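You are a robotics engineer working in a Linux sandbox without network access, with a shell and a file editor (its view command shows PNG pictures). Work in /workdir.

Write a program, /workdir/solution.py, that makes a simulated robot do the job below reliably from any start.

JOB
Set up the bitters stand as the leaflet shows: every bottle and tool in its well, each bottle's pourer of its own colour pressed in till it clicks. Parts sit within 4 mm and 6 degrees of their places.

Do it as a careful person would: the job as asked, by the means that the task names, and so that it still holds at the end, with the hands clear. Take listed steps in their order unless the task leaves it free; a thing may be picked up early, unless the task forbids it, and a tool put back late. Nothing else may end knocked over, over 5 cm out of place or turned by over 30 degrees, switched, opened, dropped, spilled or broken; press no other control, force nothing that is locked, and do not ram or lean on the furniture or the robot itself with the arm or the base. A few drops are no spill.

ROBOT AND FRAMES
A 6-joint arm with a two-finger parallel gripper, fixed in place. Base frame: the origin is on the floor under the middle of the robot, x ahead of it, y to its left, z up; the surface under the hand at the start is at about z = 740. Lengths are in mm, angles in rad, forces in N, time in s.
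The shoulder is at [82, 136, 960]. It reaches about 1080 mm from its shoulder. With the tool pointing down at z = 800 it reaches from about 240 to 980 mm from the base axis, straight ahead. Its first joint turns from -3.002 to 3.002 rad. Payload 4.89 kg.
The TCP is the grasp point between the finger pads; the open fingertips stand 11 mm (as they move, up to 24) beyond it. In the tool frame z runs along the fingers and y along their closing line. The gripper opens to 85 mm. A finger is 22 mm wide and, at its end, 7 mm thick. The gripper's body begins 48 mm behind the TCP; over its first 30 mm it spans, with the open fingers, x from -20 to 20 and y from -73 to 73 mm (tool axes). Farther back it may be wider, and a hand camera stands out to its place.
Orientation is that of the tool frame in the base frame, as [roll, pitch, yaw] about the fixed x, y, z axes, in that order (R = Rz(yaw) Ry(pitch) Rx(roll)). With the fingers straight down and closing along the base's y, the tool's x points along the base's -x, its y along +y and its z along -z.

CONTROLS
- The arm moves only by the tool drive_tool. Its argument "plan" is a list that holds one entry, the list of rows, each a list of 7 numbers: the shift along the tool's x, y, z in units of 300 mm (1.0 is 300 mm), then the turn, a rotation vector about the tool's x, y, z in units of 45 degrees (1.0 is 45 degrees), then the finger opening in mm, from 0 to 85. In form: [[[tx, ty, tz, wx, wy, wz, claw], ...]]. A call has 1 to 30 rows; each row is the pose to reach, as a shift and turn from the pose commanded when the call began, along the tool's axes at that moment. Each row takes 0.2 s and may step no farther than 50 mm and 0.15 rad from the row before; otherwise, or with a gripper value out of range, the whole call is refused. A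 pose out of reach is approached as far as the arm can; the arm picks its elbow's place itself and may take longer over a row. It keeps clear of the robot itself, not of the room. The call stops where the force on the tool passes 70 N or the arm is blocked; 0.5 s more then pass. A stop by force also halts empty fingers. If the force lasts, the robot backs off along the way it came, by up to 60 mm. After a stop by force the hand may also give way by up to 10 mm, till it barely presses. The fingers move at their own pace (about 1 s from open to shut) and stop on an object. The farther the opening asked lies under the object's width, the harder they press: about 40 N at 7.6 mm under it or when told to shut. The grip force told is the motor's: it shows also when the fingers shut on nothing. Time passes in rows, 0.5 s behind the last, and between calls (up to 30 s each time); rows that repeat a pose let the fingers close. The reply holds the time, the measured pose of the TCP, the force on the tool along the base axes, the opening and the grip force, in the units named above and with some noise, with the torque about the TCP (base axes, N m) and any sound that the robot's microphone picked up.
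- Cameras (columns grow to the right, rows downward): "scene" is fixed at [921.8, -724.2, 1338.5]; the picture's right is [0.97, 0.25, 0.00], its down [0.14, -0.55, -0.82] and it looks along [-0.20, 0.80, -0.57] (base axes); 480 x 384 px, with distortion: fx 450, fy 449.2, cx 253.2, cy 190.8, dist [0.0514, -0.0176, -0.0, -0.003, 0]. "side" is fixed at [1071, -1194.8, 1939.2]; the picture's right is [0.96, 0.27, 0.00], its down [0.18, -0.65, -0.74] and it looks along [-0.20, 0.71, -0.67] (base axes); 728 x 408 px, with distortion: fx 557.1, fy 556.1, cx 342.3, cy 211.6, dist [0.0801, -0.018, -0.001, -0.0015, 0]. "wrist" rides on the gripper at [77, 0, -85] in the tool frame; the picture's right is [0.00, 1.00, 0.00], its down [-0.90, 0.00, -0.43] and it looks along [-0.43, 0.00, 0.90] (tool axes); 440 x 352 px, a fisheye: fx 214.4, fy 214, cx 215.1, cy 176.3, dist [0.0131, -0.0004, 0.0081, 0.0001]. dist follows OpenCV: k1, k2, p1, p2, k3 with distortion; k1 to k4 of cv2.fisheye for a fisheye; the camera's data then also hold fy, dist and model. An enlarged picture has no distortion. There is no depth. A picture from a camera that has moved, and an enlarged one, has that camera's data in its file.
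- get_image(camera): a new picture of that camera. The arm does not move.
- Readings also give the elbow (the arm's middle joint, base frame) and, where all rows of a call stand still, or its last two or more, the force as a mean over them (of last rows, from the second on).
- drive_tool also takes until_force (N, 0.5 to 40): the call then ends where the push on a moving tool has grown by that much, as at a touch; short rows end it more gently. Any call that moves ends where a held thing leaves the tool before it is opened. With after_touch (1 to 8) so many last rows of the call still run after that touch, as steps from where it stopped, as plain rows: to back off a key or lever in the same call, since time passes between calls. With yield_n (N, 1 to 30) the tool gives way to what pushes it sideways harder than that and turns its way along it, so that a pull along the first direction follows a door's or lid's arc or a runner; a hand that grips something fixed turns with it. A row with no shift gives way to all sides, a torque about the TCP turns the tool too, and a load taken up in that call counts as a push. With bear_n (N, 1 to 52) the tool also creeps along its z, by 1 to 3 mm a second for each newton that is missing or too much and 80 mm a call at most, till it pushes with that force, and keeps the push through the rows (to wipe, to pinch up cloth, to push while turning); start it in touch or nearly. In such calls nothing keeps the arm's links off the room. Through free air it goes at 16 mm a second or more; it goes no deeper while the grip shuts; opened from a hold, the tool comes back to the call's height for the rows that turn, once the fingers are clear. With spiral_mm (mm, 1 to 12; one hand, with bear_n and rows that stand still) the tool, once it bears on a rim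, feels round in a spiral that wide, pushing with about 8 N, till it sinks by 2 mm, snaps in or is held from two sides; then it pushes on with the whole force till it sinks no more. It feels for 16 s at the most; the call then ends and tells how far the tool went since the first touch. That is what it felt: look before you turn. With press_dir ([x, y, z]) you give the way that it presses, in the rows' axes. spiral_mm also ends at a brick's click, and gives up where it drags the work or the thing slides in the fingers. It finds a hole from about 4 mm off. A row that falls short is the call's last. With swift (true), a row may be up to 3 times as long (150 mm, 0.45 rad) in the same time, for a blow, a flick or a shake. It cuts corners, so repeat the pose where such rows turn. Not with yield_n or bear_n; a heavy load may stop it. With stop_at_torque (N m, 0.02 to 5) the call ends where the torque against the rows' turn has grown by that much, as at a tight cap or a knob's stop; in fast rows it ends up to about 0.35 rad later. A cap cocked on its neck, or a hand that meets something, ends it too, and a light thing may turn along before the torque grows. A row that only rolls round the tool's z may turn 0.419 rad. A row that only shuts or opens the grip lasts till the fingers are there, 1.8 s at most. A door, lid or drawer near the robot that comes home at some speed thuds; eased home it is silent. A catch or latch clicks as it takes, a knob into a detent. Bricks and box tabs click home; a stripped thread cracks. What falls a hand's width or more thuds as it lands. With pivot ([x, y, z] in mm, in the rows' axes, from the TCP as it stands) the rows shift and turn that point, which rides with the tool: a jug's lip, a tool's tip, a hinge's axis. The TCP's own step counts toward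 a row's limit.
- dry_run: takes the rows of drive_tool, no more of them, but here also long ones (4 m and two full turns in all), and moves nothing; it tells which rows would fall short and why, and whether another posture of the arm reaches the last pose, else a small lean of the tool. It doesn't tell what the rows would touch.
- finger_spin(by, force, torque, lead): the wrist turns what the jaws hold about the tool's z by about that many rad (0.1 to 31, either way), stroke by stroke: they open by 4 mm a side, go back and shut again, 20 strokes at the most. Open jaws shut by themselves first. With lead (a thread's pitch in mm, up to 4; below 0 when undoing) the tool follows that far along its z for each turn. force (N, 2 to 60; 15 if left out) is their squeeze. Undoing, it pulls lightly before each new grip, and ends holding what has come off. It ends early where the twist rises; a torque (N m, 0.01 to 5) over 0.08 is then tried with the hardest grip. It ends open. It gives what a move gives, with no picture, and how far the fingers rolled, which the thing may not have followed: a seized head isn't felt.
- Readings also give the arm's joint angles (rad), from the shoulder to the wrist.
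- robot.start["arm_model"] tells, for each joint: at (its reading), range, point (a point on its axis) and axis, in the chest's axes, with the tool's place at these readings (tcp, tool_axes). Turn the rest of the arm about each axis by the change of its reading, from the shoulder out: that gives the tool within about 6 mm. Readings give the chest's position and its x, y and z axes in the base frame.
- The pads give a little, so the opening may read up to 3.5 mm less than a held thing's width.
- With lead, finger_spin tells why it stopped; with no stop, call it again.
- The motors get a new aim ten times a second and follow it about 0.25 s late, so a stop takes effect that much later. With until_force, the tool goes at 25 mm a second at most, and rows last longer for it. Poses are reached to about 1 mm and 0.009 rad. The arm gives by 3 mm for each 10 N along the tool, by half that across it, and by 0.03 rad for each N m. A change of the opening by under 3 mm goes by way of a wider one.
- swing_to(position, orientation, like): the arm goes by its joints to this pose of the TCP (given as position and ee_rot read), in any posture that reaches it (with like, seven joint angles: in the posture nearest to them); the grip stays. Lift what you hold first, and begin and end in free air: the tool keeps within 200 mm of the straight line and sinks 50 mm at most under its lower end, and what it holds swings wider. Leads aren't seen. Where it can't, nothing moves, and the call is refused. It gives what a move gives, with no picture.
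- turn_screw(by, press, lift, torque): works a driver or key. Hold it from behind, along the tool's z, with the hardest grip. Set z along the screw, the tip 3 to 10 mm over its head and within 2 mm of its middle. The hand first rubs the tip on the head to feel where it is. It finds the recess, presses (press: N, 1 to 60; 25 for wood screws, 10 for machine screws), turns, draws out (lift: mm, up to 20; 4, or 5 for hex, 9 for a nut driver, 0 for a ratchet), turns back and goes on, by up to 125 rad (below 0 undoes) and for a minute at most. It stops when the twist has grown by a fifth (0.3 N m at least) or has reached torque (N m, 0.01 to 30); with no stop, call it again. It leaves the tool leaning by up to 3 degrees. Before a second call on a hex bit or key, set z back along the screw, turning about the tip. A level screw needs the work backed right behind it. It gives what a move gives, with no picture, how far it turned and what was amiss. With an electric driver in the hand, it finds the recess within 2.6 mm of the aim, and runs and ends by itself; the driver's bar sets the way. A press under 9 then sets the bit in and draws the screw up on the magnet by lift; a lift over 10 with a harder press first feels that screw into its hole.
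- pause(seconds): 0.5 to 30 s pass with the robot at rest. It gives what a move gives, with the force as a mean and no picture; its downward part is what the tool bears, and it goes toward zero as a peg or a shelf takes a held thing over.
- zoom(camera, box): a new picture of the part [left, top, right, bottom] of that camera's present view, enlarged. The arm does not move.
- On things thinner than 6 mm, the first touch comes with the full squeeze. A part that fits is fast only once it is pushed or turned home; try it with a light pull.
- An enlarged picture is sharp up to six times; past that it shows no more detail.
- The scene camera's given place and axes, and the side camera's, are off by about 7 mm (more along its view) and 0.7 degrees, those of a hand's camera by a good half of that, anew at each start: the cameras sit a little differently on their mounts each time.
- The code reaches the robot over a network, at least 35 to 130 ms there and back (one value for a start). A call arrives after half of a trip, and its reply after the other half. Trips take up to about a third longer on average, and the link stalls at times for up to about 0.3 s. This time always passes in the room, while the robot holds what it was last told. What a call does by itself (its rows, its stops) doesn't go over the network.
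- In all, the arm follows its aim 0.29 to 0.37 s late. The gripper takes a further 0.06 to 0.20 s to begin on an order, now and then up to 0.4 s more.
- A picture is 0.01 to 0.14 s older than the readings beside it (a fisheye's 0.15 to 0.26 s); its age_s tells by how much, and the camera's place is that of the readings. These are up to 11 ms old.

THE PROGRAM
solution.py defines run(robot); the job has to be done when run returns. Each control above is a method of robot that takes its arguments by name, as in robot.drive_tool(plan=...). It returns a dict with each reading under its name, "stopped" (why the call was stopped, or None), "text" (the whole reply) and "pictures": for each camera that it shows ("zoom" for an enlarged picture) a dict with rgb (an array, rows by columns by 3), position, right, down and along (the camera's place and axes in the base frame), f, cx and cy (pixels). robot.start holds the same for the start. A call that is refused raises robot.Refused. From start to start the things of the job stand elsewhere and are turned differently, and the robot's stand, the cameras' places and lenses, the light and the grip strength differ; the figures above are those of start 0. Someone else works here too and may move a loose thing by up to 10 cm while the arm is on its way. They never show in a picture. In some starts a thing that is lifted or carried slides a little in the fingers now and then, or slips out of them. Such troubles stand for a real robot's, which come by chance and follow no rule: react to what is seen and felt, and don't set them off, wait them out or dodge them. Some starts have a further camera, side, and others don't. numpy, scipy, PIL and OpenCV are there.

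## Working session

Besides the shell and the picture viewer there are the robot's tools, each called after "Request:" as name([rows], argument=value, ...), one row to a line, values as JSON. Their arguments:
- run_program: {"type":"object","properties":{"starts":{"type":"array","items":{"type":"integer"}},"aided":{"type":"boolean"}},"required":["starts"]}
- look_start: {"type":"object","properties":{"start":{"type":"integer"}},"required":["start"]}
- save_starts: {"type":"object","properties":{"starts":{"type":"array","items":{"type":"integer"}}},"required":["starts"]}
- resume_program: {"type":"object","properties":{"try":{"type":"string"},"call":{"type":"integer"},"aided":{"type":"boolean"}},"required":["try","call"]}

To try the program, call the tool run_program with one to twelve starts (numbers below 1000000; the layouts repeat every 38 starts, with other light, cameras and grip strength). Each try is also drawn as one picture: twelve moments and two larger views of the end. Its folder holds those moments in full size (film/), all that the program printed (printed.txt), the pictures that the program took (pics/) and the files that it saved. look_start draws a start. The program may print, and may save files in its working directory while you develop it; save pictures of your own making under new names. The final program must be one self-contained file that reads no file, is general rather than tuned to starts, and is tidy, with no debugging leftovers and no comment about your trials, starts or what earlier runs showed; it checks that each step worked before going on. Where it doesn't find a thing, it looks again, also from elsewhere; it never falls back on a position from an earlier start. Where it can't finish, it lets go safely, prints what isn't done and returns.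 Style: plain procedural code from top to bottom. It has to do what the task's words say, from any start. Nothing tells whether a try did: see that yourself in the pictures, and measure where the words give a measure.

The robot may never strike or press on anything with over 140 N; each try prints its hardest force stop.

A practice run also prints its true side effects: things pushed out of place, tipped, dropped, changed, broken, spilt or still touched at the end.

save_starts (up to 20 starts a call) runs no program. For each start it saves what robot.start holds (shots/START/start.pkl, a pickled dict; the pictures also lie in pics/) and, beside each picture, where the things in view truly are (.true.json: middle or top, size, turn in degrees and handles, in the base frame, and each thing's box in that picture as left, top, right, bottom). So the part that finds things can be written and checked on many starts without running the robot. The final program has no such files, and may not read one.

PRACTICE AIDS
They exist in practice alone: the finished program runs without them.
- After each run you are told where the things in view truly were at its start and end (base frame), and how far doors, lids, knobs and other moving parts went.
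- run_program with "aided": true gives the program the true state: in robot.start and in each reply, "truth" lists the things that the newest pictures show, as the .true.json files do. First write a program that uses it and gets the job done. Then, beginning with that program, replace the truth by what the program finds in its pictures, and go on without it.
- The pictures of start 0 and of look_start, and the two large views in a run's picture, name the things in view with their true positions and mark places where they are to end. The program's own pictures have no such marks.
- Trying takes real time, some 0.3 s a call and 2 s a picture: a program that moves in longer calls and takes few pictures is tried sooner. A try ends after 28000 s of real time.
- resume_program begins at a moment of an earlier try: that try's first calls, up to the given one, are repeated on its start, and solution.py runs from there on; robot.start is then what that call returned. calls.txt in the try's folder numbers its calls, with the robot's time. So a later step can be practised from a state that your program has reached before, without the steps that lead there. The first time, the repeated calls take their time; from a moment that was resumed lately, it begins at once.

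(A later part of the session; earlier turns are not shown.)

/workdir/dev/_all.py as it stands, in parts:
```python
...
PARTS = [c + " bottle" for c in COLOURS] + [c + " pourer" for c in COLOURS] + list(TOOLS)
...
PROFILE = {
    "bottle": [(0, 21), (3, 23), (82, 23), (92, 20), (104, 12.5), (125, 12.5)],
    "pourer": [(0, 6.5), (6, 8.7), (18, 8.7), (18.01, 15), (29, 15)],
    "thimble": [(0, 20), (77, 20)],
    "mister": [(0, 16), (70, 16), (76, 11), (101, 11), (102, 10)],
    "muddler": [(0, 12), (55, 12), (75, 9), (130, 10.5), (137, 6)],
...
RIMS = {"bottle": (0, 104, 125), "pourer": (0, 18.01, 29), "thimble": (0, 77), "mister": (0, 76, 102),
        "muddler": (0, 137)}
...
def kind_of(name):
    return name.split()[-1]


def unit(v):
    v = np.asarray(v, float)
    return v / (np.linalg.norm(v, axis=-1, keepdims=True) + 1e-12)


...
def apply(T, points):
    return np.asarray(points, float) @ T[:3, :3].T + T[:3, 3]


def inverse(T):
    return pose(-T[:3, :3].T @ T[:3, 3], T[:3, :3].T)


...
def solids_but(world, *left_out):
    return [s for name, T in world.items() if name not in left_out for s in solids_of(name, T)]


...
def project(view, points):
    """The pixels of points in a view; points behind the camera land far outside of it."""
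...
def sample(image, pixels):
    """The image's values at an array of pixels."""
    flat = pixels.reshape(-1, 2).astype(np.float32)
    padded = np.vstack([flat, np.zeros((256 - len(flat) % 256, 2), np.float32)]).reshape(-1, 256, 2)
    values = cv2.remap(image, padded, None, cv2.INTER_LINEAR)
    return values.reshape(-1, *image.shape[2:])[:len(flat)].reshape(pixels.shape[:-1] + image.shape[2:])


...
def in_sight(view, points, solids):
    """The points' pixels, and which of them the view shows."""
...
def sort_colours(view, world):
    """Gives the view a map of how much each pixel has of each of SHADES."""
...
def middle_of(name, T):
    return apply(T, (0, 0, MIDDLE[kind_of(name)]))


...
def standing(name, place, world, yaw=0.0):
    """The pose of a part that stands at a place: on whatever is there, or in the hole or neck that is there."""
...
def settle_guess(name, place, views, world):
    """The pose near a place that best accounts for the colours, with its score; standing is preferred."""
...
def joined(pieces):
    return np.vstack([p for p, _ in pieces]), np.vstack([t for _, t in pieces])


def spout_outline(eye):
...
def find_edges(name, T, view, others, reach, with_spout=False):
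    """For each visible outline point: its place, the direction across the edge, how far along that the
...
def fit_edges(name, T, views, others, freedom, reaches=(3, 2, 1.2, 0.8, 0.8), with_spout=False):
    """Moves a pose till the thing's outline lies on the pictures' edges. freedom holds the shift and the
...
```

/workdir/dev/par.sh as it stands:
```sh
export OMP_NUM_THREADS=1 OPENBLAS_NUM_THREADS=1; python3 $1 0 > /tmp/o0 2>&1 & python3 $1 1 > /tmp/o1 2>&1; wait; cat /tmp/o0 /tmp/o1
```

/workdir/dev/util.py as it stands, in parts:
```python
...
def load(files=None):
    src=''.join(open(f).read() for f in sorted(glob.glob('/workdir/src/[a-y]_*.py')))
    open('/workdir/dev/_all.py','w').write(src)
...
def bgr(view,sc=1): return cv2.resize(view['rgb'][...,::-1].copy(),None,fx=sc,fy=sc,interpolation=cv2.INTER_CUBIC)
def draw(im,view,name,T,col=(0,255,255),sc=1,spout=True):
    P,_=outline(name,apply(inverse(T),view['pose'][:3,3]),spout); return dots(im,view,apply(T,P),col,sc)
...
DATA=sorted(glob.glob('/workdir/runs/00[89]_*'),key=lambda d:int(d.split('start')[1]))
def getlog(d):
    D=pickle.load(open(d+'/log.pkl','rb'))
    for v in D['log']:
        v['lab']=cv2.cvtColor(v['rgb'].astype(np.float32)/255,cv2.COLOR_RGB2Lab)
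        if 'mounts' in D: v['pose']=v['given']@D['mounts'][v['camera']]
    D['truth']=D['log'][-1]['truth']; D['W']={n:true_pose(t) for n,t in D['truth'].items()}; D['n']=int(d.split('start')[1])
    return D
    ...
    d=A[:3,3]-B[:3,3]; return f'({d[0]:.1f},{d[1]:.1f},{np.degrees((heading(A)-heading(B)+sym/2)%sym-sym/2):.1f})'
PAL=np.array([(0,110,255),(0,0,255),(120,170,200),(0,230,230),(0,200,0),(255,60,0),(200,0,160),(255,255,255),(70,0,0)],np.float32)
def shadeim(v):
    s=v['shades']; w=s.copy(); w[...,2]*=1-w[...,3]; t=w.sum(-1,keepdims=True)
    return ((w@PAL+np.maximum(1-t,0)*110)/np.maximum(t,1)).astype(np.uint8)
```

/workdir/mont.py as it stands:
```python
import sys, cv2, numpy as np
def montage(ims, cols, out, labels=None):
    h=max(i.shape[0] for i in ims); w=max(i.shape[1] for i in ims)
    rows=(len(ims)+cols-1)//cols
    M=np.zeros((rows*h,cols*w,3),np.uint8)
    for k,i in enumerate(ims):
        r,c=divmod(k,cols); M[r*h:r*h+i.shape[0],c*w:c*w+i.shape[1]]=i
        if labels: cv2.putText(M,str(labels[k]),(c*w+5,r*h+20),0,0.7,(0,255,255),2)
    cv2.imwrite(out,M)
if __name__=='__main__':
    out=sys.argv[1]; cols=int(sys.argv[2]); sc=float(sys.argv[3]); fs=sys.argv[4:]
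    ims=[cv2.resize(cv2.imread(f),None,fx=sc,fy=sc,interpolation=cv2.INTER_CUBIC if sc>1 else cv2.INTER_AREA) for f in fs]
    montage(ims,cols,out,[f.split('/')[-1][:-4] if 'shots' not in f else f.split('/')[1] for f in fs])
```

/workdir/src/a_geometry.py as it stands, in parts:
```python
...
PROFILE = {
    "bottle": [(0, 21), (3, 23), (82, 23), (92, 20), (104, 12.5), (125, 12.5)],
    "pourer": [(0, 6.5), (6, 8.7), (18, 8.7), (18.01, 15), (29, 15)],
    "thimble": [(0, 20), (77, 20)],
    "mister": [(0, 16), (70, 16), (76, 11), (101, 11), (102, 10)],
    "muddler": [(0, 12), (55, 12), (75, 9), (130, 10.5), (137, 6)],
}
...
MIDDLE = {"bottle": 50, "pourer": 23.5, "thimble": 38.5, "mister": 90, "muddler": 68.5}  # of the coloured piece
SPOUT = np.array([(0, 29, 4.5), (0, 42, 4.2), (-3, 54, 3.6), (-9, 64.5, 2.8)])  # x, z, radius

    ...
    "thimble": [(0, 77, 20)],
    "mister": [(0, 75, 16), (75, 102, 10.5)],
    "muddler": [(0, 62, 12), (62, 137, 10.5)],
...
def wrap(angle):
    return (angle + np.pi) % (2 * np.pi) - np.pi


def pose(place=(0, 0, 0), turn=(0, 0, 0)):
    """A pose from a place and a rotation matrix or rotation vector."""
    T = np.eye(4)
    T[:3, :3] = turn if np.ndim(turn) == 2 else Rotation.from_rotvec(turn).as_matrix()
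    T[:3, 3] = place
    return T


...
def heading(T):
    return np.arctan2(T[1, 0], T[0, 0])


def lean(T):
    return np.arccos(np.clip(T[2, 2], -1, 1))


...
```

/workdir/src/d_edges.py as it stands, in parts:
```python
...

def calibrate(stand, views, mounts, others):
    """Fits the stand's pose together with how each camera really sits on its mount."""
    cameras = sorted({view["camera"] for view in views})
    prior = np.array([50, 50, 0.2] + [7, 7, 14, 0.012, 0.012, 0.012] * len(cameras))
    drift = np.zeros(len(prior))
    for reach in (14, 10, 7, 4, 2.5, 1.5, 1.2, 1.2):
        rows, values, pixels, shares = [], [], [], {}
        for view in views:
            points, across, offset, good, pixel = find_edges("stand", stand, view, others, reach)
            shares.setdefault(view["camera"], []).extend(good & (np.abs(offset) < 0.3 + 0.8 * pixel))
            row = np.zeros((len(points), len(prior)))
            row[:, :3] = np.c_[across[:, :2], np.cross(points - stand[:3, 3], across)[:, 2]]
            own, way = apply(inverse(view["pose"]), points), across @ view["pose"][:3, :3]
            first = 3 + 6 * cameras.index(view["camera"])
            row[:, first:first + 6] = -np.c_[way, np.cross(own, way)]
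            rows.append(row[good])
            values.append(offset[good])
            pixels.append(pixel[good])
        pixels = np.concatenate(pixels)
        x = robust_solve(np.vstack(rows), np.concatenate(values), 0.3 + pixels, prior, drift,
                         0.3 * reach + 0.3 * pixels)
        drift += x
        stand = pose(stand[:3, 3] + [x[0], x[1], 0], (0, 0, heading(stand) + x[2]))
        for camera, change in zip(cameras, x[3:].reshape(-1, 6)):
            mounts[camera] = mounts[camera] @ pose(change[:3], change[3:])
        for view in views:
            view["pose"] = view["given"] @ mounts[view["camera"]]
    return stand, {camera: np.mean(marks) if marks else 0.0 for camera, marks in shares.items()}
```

View /workdir/v/a.png

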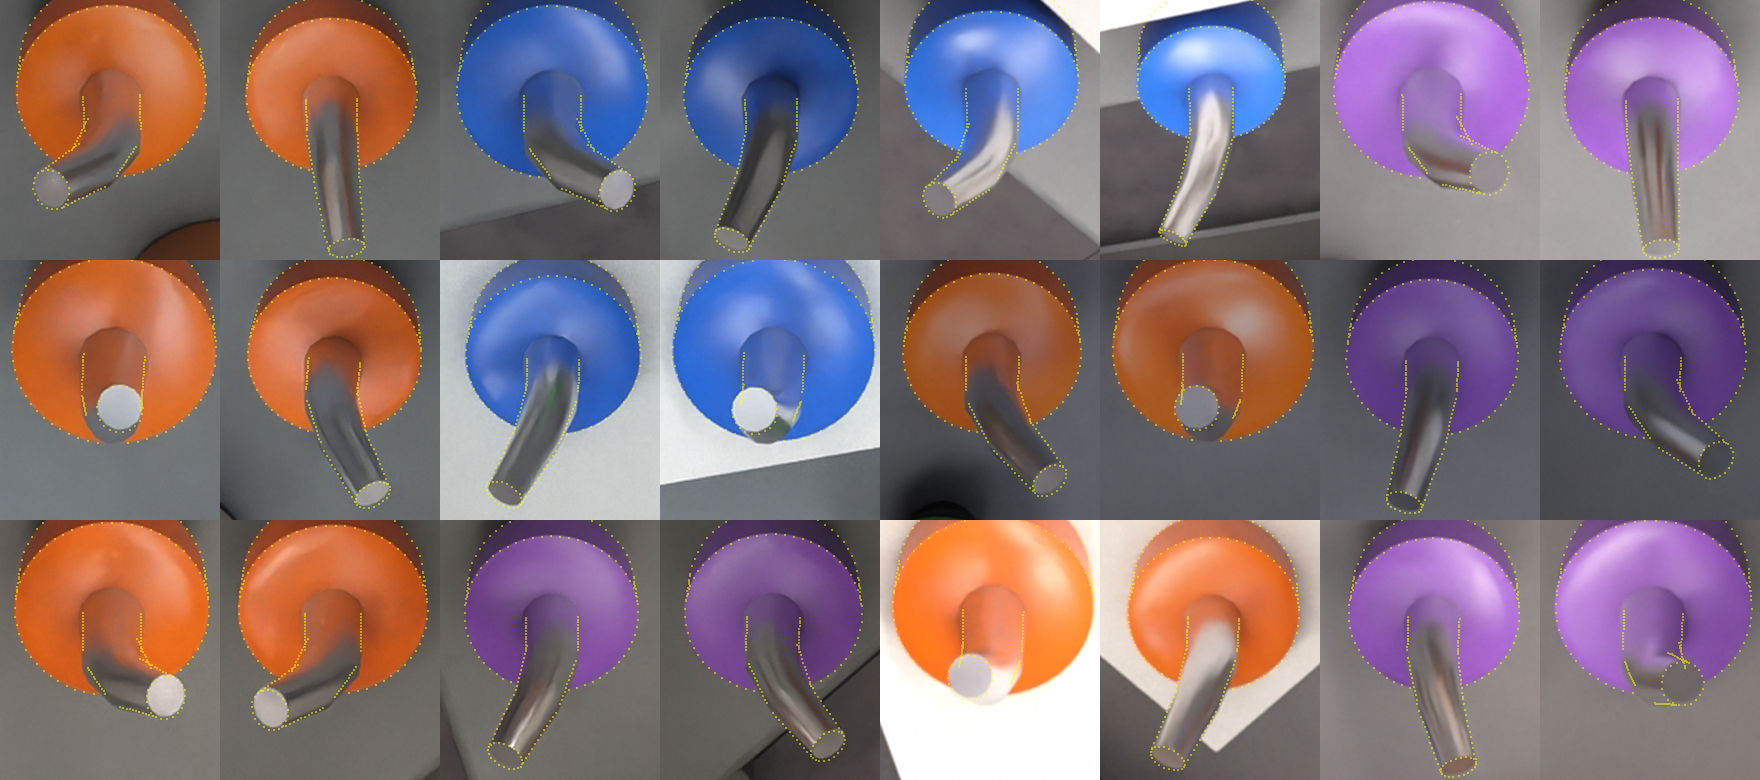

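```bash
cd /workdir/dev && cat > t6.py <<'E'
from util import *
from scipy.optimize import minimize
items=[]; res={}
for d in DATA:
    D=getlog(d); W=D['W']
    for n in PARTS:
        if D['truth'][n]['tilt']: continue
        vs=[v for v in D['log'] if v['tag']==n]
        if not vs: continue
        T,sh=fit_edges(n,W[n],vs,solids_but(W,n),(3,3,1e-3,1e-5,1e-5,1e-5))
        for v in vs:
            p,a,off,good,pix=find_edges(n,T,v,solids_but(W,n),1.5)
            own=apply(inverse(T),p); way=a@T[:3,:3]; rad=unit(own*[1,1,0]); c=(way*rad).sum(1)
            for o,cc,w,f,g in zip(own,c,way,off,good):
                if g and abs(cc)>0.9: res.setdefault(kind_of(n),[]).append((o[2],np.hypot(*o[:2])+f/cc))
            if 'pourer' in n: items.append((T,dict(v,lab=cv2.GaussianBlur(v['lab'],(0,0),1.0))))
for k,r in res.items():
    r=np.array(r); print(k,[(int(z),round(float(np.median(r[m,1])),1)) for z in np.arange(0,140,6 if k!='pourer' else 3) for m in [(r[:,0]>=z-.5)&(r[:,0]<z+(5.5 if k!='pourer' else 2.5))] if m.sum()>15])
def f(x):
    _all.SPOUT=np.array([(0,29,x[0]),(x[1],39,x[2]),(x[3],48,x[4]),(x[5],57,x[6]),(x[7],x[8],x[9])])
    s=0
    for T,v in items[::2]:
        eye=v['pose'][:3,3]; p,t=joined(spout_outline(apply(inverse(T),eye))); p=apply(T,p); a=unit(np.cross(p-eye,t@T[:3,:3].T))
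        c=np.linalg.norm(sample(v['lab'],project(v,p+.2*a))-sample(v['lab'],project(v,p-.2*a)),axis=1); s+=np.mean(c/(c+6))
    return -s/len(items[::2])
x0=np.array([4.5,0,4.2,-1.3,3.9,-4.7,3.3,-9,64.5,2.7]); print(f(x0))
r=minimize(f,x0,method='Nelder-Mead',options=dict(initial_simplex=np.vstack([x0,x0+.3*np.eye(10)]),maxfev=900)); print(r.x,r.fun)
E
python3 t6.py
```

```text
bottle [(0, 23.0), (6, 22.8), (12, 22.7), (18, 22.7), (24, 22.8), (30, 22.8), (36, 22.8), (42, 22.5), (48, 22.6), (54, 22.5), (60, 22.8), (66, 22.9), (72, 23.0), (78, 22.5), (84, 21.4), (90, 19.7), (102, 12.8), (108, 12.7), (114, 12.0), (120, 12.6)]
pourer [(0, 6.9), (3, 8.5), (18, 14.8), (21, 14.7), (24, 14.9), (27, 15.0)]
thimble [(0, 19.9), (6, 19.9), (12, 19.9), (18, 19.9), (24, 20.0), (30, 20.0), (36, 20.0), (42, 20.0), (48, 19.9), (54, 19.9), (60, 19.9), (66, 19.9), (72, 19.7)]
mister [(0, 15.6), (6, 15.9), (12, 15.9), (18, 15.9), (24, 15.9), (30, 15.9), (36, 16.0), (42, 16.0), (48, 16.0), (54, 15.9), (60, 15.9), (66, 16.0), (72, 11.2), (78, 11.4), (84, 11.4), (90, 11.3), (96, 11.3), (102, 9.6)]
muddler [(0, 12.2), (6, 12.0), (12, 12.0), (18, 12.0), (24, 12.0), (30, 12.0), (36, 12.0), (42, 12.0), (48, 11.9), (54, 11.2), (60, 10.4), (66, 9.7), (72, 9.2), (78, 9.2), (84, 9.4), (90, 9.5), (96, 9.7), (102, 9.9), (108, 10.1), (114, 10.3), (120, 10.5), (126, 10.2), (132, 5.1)]Traceback (most recent call last):
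  File "/workdir/dev/t6.py", line 26, in <module>
    x0=np.array([4.5,0,4.2,-1.3,3.9,-4.7,3.3,-9,64.5,2.7]); print(f(x0))
                                                                  ~^^^^
  File "/workdir/dev/t6.py", line 20, in f
    _all.SPOUT=np.array([(0,29,x[0]),(x[1],39,x[2]),(x[3],48,x[4]),(x[5],57,x[6]),(x[7],x[8],x[9])])
    ^^^^
NameError: name '_all' is not defined. Did you mean: 'all'?
```

```bash
cd /workdir && python3 - <<'E'
s=open('src/a_geometry.py').read()
s=s.replace('[(0, 21), (3, 23), (82, 23), (92, 20), (104, 12.5), (125, 12.5)]','[(0, 22.5), (2, 22.9), (78, 22.9), (86, 21.6), (93, 19), (104, 12.6), (125, 12.5)]')
s=s.replace('[(0, 16), (70, 16), (76, 11), (101, 11), (102, 10)]','[(0, 15.6), (2, 16), (70, 16), (76, 11.4), (100.5, 11.4), (102, 9.6)]')
s=s.replace('[(0, 12), (55, 12), (75, 9), (130, 10.5), (137, 6)]','[(0, 12), (50, 12), (74, 9.1), (126, 10.6), (133, 9), (137, 5.2)]')
s=s.replace('(75, 102, 10.5)','(75, 102, 11.4)').replace('[(0, 6.5), (6, 8.7)','[(0, 6.9), (5, 8.7)')
open('src/a_geometry.py','w').write(s)
E
cd dev && sed -i 's/^from util import \*/from util import *\nimport _all/' t6.py && python3 t6.py | cut -c1-420
```

```text
bottle [(0, 22.7), (6, 22.8), (12, 22.5), (18, 22.7), (24, 22.8), (30, 22.8), (36, 22.7), (42, 22.5), (48, 22.6), (54, 22.5), (60, 22.8), (66, 22.9), (72, 23.0), (78, 22.8), (84, 21.6), (90, 19.2), (102, 12.9), (108, 12.7), (114, 12.1), (120, 12.6)]
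pourer [(0, 7.1), (3, 8.6), (18, 14.8), (21, 14.7), (24, 14.9), (27, 15.0)]
thimble [(0, 19.9), (6, 19.9), (12, 19.9), (18, 19.9), (24, 20.0), (30, 20.0), (36, 20.0), (42, 20.0), (48, 19.9), (54, 19.9), (60, 19.9), (66, 19.9), (72, 19.7)]
mister [(0, 15.5), (6, 15.9), (12, 15.9), (18, 15.9), (24, 15.9), (30, 15.9), (36, 16.0), (42, 16.0), (48, 16.0), (54, 15.9), (60, 15.9), (66, 16.0), (72, 11.3), (78, 11.4), (84, 11.4), (90, 11.4), (96, 11.4), (102, 9.5)]
muddler [(0, 12.1), (6, 12.0), (12, 12.0), (18, 12.0), (24, 12.0), (30, 12.0), (36, 12.0), (42, 12.0), (48, 11.9), (54, 11.1), (60, 10.3), (66, 9.6), (72, 9.3), (78, 9.2), (84, 9.4), (90, 9.5), (96, 9.7), (102, 9.9), (108, 10.1), (114, 10.2), (120, 10.4), (126, 10.2), (132, 5.1)]
-0.38227716
[ 5.2  -0.14  4.58 -0.29  4.12 -3.77  2.89 -8.97 64.35  2.66] -0.46941474080085754
```

```bash
cd /workdir && python3 - <<'E'
s=open('src/a_geometry.py').read()
s=s.replace('[(0, 29, 4.5), (0, 42, 4.2), (-3, 54, 3.6), (-9, 64.5, 2.8)]','[(0, 29, 5.0), (0, 46.5, 4.2), (-3.7, 57, 3.2), (-9, 64.4, 2.65)]')
open('src/a_geometry.py','w').write(s)
s=open('src/d_edges.py').read()
a=s.index('def calibrate')
s=s[:a]+'''def aim_spout(name, T, views, others):
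    """Turns a pourer about its axis till its spout's outline has the most contrast in the views."""
    options = [T @ pose(turn=(0, 0, yaw)) for yaw in np.arange(0, 2 * np.pi, 0.05)]
    support = np.zeros(len(options))
    for view in views:
        eye, tones = view["pose"][:3, 3], cv2.GaussianBlur(view["lab"], (0, 0), 1.0)
        for k, option in enumerate(options):
            points, tangents = joined(spout_outline(apply(inverse(option), eye)))
            points = apply(option, points)
            across = 0.35 * unit(np.cross(points - eye, tangents @ option[:3, :3].T))
            contrast = np.linalg.norm(sample(tones, project(view, points + across))
                                      - sample(tones, project(view, points - across)), axis=1)
            seen = in_sight(view, points, others)[1]
            support[k] += (contrast / (contrast + 6) - 0.25)[seen].sum() / len(points)
    return options[ndimage.gaussian_filter1d(support, 1, mode="wrap").argmax()]


ON_FLOOR, ANY_WAY, TURN_ONLY = (5, 5, 0.01, 1e-4, 1e-4, 0.3), (4, 4, 4, 0.15, 0.15, 0.3), (0.3, 0.3, 0.3, 0.01, 0.01, 0.2)


def measure(name, place, views, world):
    """A part's exact pose from close pictures, and how sure that is, from 0 to 1."""
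    others = solids_but(world, name)
    score, T = settle_guess(name, place, views, world)
    if lean(T) > 0.01 or kind_of(name) == "pourer":
        T, share = fit_edges(name, T, views, others, ANY_WAY, (4, 3, 3, 2, 2, 1.2, 0.8))
    if lean(T) < 0.12:
        T, share = fit_edges(name, standing(name, middle_of(name, T), world), views, others, ON_FLOOR)
    if kind_of(name) == "pourer":
        T = fit_edges(name, aim_spout(name, T, views, others), views, others, ON_FLOOR if lean(T) < 0.01 else ANY_WAY,
                      (1, 0.7, 0.5), with_spout=True)[0]
    return T, min(score / 0.7, 1) * share


'''+s[a:]
open('src/d_edges.py','w').write(s)
E
cd dev && cat > t6.py <<'E'
from util import *
ims=[]
for d in DATA[int(sys.argv[1])::2]:
    D=getlog(d); W=pickle.load(open(d+'/W.pkl','rb')); o=[]; t0=time.time()
    for n in PARTS:
        t=D['truth'][n]; vs=[sort_colours(v,W) for v in D['log'] if v['tag']==n]
        T,q=measure(n,middle_of(n,W[n]),vs,W); e=apply(T,(0,0,t['size'][2]/2))-t['centre']
        s=f"{n[:2]}{kind_of(n)[0]} {np.hypot(*e[:2]):.1f}/{q:.2f}"
        if 'pourer' in n:
            s+=f"[{np.degrees(wrap(heading(T)-np.radians(t['yaw']))):.0f}"
            if t['tilt'] or lean(T)>0:
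                s+=f" t{np.degrees(lean(T)):.0f}/{t['tilt']} z{e[2]:.1f}"
                for v in vs: ims.append(cv2.resize(draw(bgr(v),v,n,T),(300,300)))
            else: s+=' '+' '.join(f"{np.degrees(wrap(heading(measure(n,middle_of(n,W[n]),[v],W)[0])-np.radians(t['yaw']))):.0f}" for v in vs)
            s+=']'
        o.append(s)
    print(D['n'],*o,round(time.time()-t0))
montage(ims,6,f'../v/a{sys.argv[1]}.png')
E
sh par.sh t6.py; cd ..; python3 -c "
import cv2,numpy as np; cv2.imwrite('v/a.png',np.vstack([cv2.imread('v/a0.png'),cv2.imread('v/a1.png')]))"
```

```text
0 orb 1.1/0.79 grb 1.2/0.83 pub 1.0/0.95 blb 0.9/0.89 orp 0.6/0.73[-2 t0/0 z0.5] grp 1.3/0.73[1 t0/0 z0.5] pup 0.5/0.79[-15 t66/67 z1.2] blp 0.6/0.70[-1 t0/0 z0.5] tht 1.1/0.95 mim 0.5/0.65 mum 0.7/0.97 8
3 orb 0.7/0.81 grb 4.7/0.51 pub 1.2/0.90 blb 0.7/0.88 orp 5.7/0.60[-110 t0/36 z2.5] grp 1.4/0.71[2 t0/0 z0.5] pup 1.1/0.66[-1 t0/0 z0.5] blp 0.9/0.90[-1 t0/0 z0.5] tht 0.7/0.96 mim 1.0/0.61 mum 1.9/0.98 9
7 orb 0.9/0.81 grb 0.6/0.92 pub 0.5/0.92 blb 1.3/0.95 orp 1.1/0.91[1 t0/0 z0.5] grp 0.6/0.71[-2 t0/0 z0.5] pup 1.4/0.78[-8 t88/90 z2.2] blp 0.3/0.71[1 t0/0 z0.5] tht 0.5/0.87 mim 585.6/0.00 mum 1.7/0.99 7
10 orb 0.6/0.86 grb 1.4/0.86 pub 0.5/0.94 blb 0.4/0.91 orp 0.3/0.85[2 t0/0 z0.5] grp 0.2/0.63[-2 t0/0 z0.5] pup 0.2/0.70[-1 t0/0 z0.5] blp 1.2/0.68[0 t0/0 z0.5] tht 1.5/0.88 mim 1.2/0.72 mum 0.8/1.00 7
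15 orb 0.8/0.84 grb 27.7/0.80 pub 1.0/0.91 blb 1.1/0.92 orp 0.5/0.85[1 t0/0 z0.5] grp 0.4/0.77[-2 t0/0 z0.5] pup 0.4/0.73[-1 t0/0 z0.5] blp 1.2/0.87[1 t66/67 z1.1] tht 1.0/0.82 mim 0.8/0.88 mum 1.2/0.97 8
20 orb 0.3/0.78 grb 30.8/0.81 pub 0.5/0.87 blb 1.0/0.91 orp 0.4/0.65[-0 t0/0 z0.5] grp 0.9/0.63[-1 t0/0 z0.5] pup 0.3/0.62[1 t0/0 z0.5] blp 0.5/0.65[0 t0/0 z0.5] tht 0.7/0.81 mim 0.5/0.81 mum 1.5/0.97 8
37 orb 0.8/0.87 grb 0.5/0.91 pub 0.9/0.95 blb 0.6/0.92 orp 0.8/0.84[2 t0/0 z0.5] grp 0.8/0.93[-2 t37/37 z0.5] pup 0.4/0.89[1 t0/0 z0.5] blp 0.6/0.93[-2 t0/0 z0.5] tht 0.6/0.97 mim 0.4/0.95 mum 1.1/0.99 8
2 orb 0.8/0.82 grb 3.1/0.56 pub 0.3/0.94 blb 0.4/0.93 orp 0.4/0.86[-3 t0/0 z0.5] grp 0.4/0.83[-5 t89/90 z0.2] pup 1.1/0.67[-1 t0/0 z0.5] blp 0.3/0.95[0 t0/0 z0.5] tht 0.6/0.87 mim 0.9/0.79 mum 0.7/1.00 8
4 orb 2.5/0.67 grb 0.8/0.84 pub 4.4/0.60 blb 1.7/0.91 orp 1.4/0.59[11 t0/0 z0.5] grp 0.8/0.64[9 t0/0 z0.5] pup 0.9/0.60[-2 t0/0 z0.5] blp 1.3/0.67[1 t88/90 z2.4] tht 1.4/0.91 mim 1.6/0.75 mum 0.6/0.93 9
8 orb 0.7/0.78 grb 0.7/0.95 pub 0.2/0.89 blb 0.3/0.94 orp 1.5/0.66[-2 t0/0 z0.5] grp 0.9/0.73[0 t0/0 z0.5] pup 1.0/0.67[-1 t0/0 z0.5] blp 1.2/0.91[2 t0/0 z0.5] tht 0.4/0.96 mim 0.5/0.77 mum 1.0/0.99 8
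13 orb 1.1/0.85 grb 1.0/0.91 pub 1.6/0.92 blb 0.7/0.97 orp 1.7/0.63[8 t0/0 z0.5] grp 1.7/0.74[12 t84/85 z1.6] pup 1.5/0.66[-0 t0/0 z0.5] blp 0.5/0.72[-0 t0/0 z0.5] tht 0.5/0.86 mim 1.5/0.90 mum 1.1/0.93 7
17 orb 1.2/0.85 grb 3.1/0.57 pub 0.8/0.92 blb 0.6/0.87 orp 0.7/0.68[-6 t0/0 z0.5] grp 0.7/0.65[1 t0/0 z0.5] pup 1.0/0.95[-1 t89/90 z1.2] blp 1.0/0.91[2 t89/90 z0.9] tht 0.9/0.95 mim 0.9/0.78 mum 1.4/1.00 7
23 orb 0.4/0.75 grb 0.6/0.73 pub 1.0/0.88 blb 0.6/0.95 orp 1.2/0.62[1 t0/0 z0.5] grp 0.9/0.84[0 t90/90 z2.1] pup 1.6/0.59[-16 t0/0 z0.5] blp 1.1/0.74[0 t0/0 z0.5] tht 1.7/0.96 mim 0.4/0.69 mum 2.0/0.97 7
```

View /workdir/v/a.png

```text
read_image /workdir/v/a.png failed: ret.returncode=1, ret.stderr=b'convert: the picture is 1800x5400 pixels; each side may be at most 4096\n'
```

```bash
cd /workdir/dev && cat > t7.py <<'E'
from util import *
ims=[]
for k,n in ((3,'green bottle'),(15,'green bottle'),(20,'green bottle'),(4,'purple bottle'),(3,'orange pourer'),(4,'orange pourer'),(23,'purple pourer'),(13,'orange pourer')):
    d=[d for d in DATA if d.endswith(f'start{k}')][0]
    D=getlog(d); W=pickle.load(open(d+'/W.pkl','rb'))
    vs=[sort_colours(v,W) for v in D['log'] if v['tag']==n]
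    T,q=measure(n,middle_of(n,W[n]),vs,W); s,T0=settle_guess(n,middle_of(n,W[n]),vs,W); print(k,n,round(s,2),round(np.degrees(lean(T0))),round(np.degrees(lean(T))))
    for v in vs: ims+=[cv2.resize(draw(bgr(v),v,n,T),(300,300)),cv2.resize(draw(shadeim(v),v,n,T0,(0,0,0)),(300,300))]
montage(ims,6,'../v/a.png')
E
sed -i 's/(255,255,255),(70,0,0)\]/(255,255,255),(70,0,0),(0,0,0)]/; s/w=s.copy(); w/w=s.copy(); w[...,-1]=0; w/' util.py; python3 t7.py
```

```text
3 green bottle 0.62 0 0
15 green bottle 0.68 149 149
20 green bottle 0.68 144 147
4 purple bottle 0.8 0 0
3 orange pourer 0.87 0 0
4 orange pourer 0.92 0 0
23 purple pourer 0.9 0 0
13 orange pourer 0.9 0 0
```

View /workdir/v/a.png

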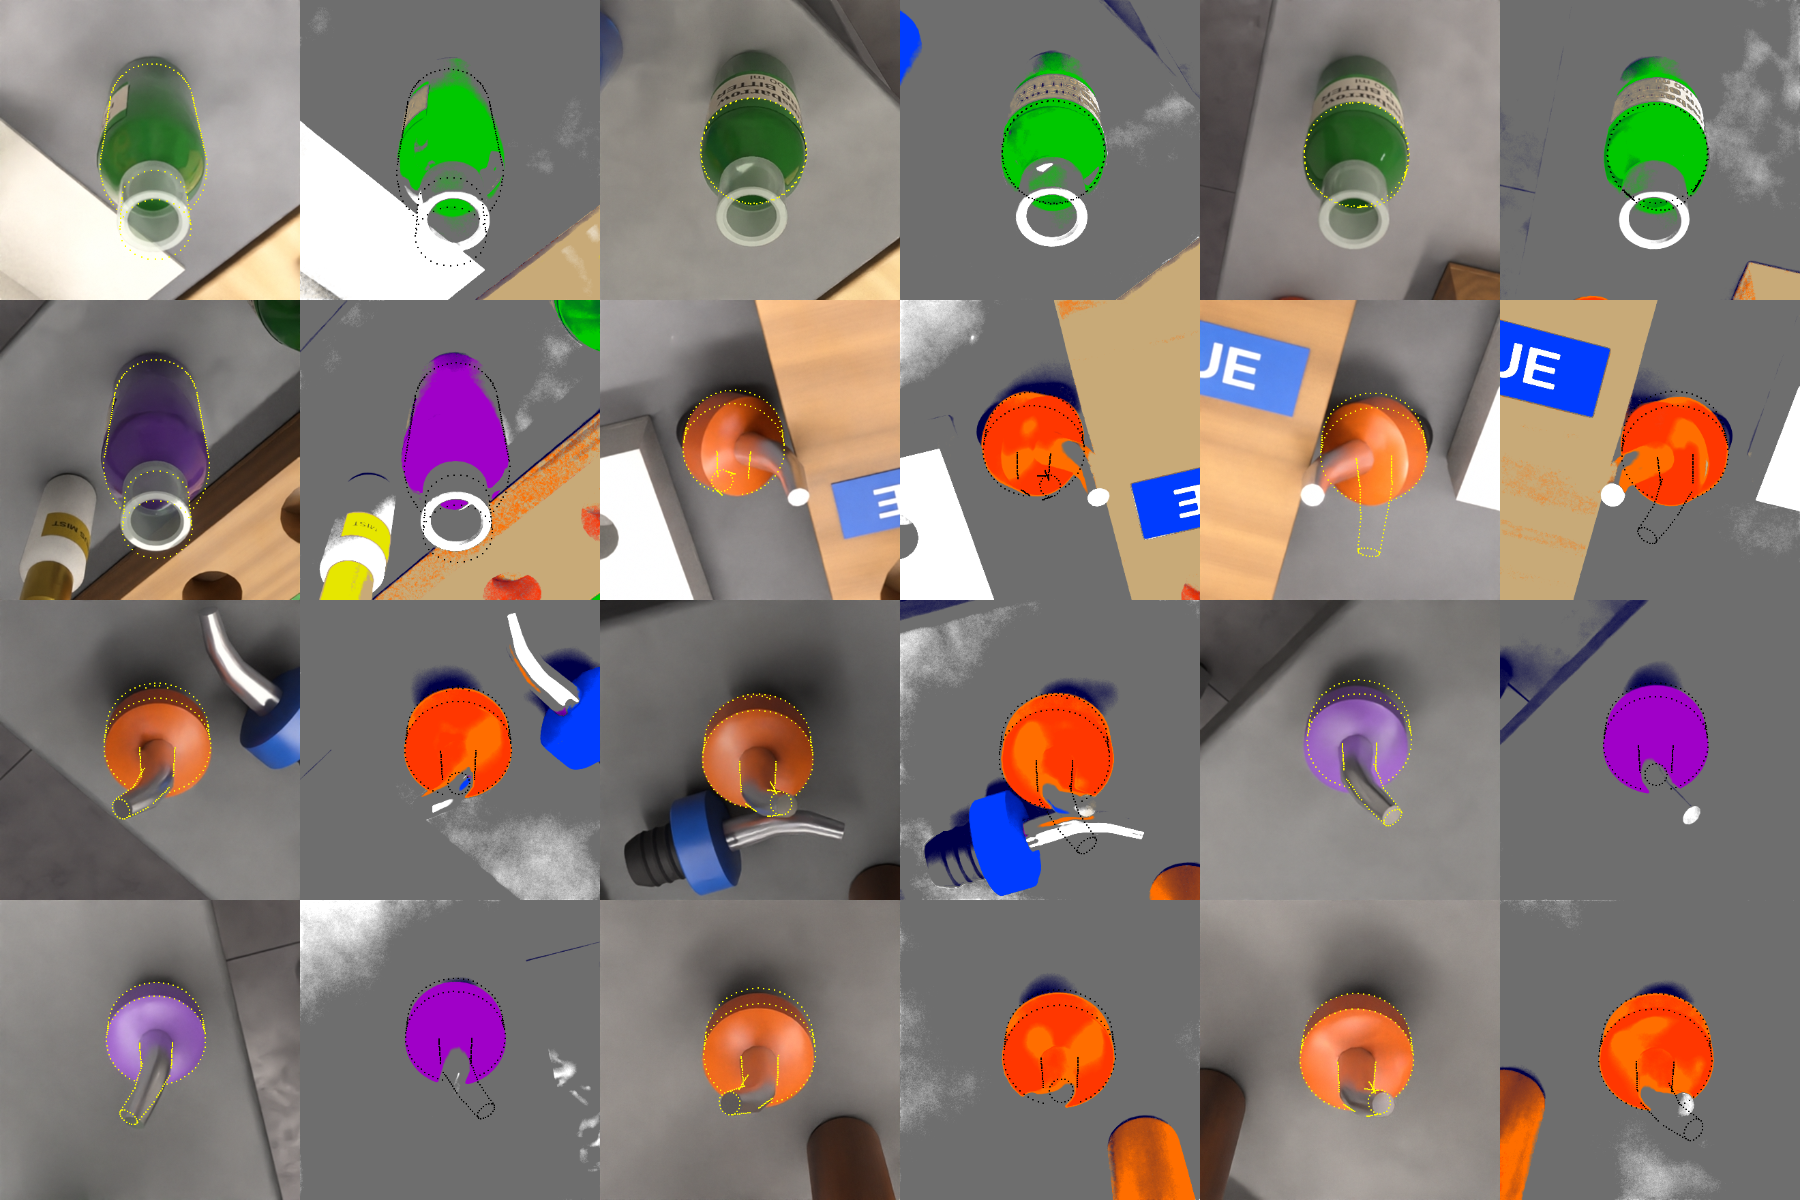

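```bash
cd /workdir/dev && cat > t7.py <<'E'
from util import *
import _all
items=[]
for d in DATA:
    D=getlog(d); W=D['W']
    for n in PARTS[4:8]:
        if D['truth'][n]['tilt']==0: items.append((n,W[n],[v for v in D['log'] if v['tag']==n],solids_but(W,n)))
for zb,zt in [(18,29),(18,27),(18,26),(19,27),(18,25),(19,26),(20,27),(17,26)][int(sys.argv[1])::2]:
    _all.PROFILE['pourer']=[(0,6.9),(5,8.7),(zb,8.7),(zb+.01,15),(zt,15),(29.01,5)]; _all.RIMS['pourer']=(0,zb+.01,zt)
    o=[]
    for n,T,vs,S in items:
        F,sh=fit_edges(n,T,vs,S,(5,5,0.01,1e-4,1e-4,1e-4))
        E=[find_edges(n,F,v,S,0.8) for v in vs]; r=np.concatenate([np.where(e[3],e[2],1) for e in E])
        o.append((sh,np.mean(np.exp(-(r/0.3)**2)),np.linalg.norm((F-T)[:2,3])))
    print(zb,zt,np.mean(o,0))
E
sh par.sh t7.py
```

```text
18 29 [0.73 0.56 0.76]
18 26 [0.49 0.34 0.96]
18 25 [0.46 0.33 0.85]
20 27 [0.53 0.35 0.85]
18 27 [0.6  0.39 1.01]
19 27 [0.53 0.36 0.79]
19 26 [0.5  0.34 0.71]
17 26 [0.55 0.35 1.25]
```

```bash
cd /workdir/dev && sed -i 's/\[(18,29),(18,27).*\]\[int/[(19,29),(20,29),(21,29),(20,28),(20,30),(19,30),(19,28),(21,30),(18,30),(18,28),(18,31),(20,31)][int/; s/,(29.01,5)\]/]/' t7.py && sh par.sh t7.py
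```

```text
19 29 [0.75 0.57 0.71]
21 29 [0.67 0.48 0.7 ]
20 30 [0.78 0.56 0.69]
19 28 [0.66 0.44 0.83]
18 30 [0.75 0.51 0.67]
18 31 [0.7  0.47 0.76]
20 29 [0.72 0.49 0.68]
20 28 [0.6  0.41 0.79]
19 30 [0.81 0.57 0.68]
21 30 [0.74 0.51 0.69]
18 28 [0.67 0.52 0.9 ]
20 31 [0.75 0.5  0.79]
```

```bash
cd /workdir/dev && cat > t7.py <<'E'
from util import *
ims=[]
for k,n in ((2,'green pourer'),(17,'purple pourer'),(17,'blue pourer'),(23,'green pourer')):
    d=[d for d in DATA if d.endswith(f'start{k}')][0]
    D=getlog(d); W=pickle.load(open(d+'/W.pkl','rb'))
    vs=[sort_colours(v,W) for v in D['log'] if v['tag']==n]
    T,q=measure(n,middle_of(n,W[n]),vs,W)
    for v in vs:
        x,y=np.clip(project(v,apply(T,(0,0,28))).astype(int),120,320)*2
        im=cv2.convertScaleAbs(bgr(v,2),alpha=1.4)
        ims.append(draw(im,v,n,T,sc=2)[y-230:y+230,x-230:x+230])
montage(ims,4,'../v/a.png')
E
python3 t7.py
```

```text
(no output)
```

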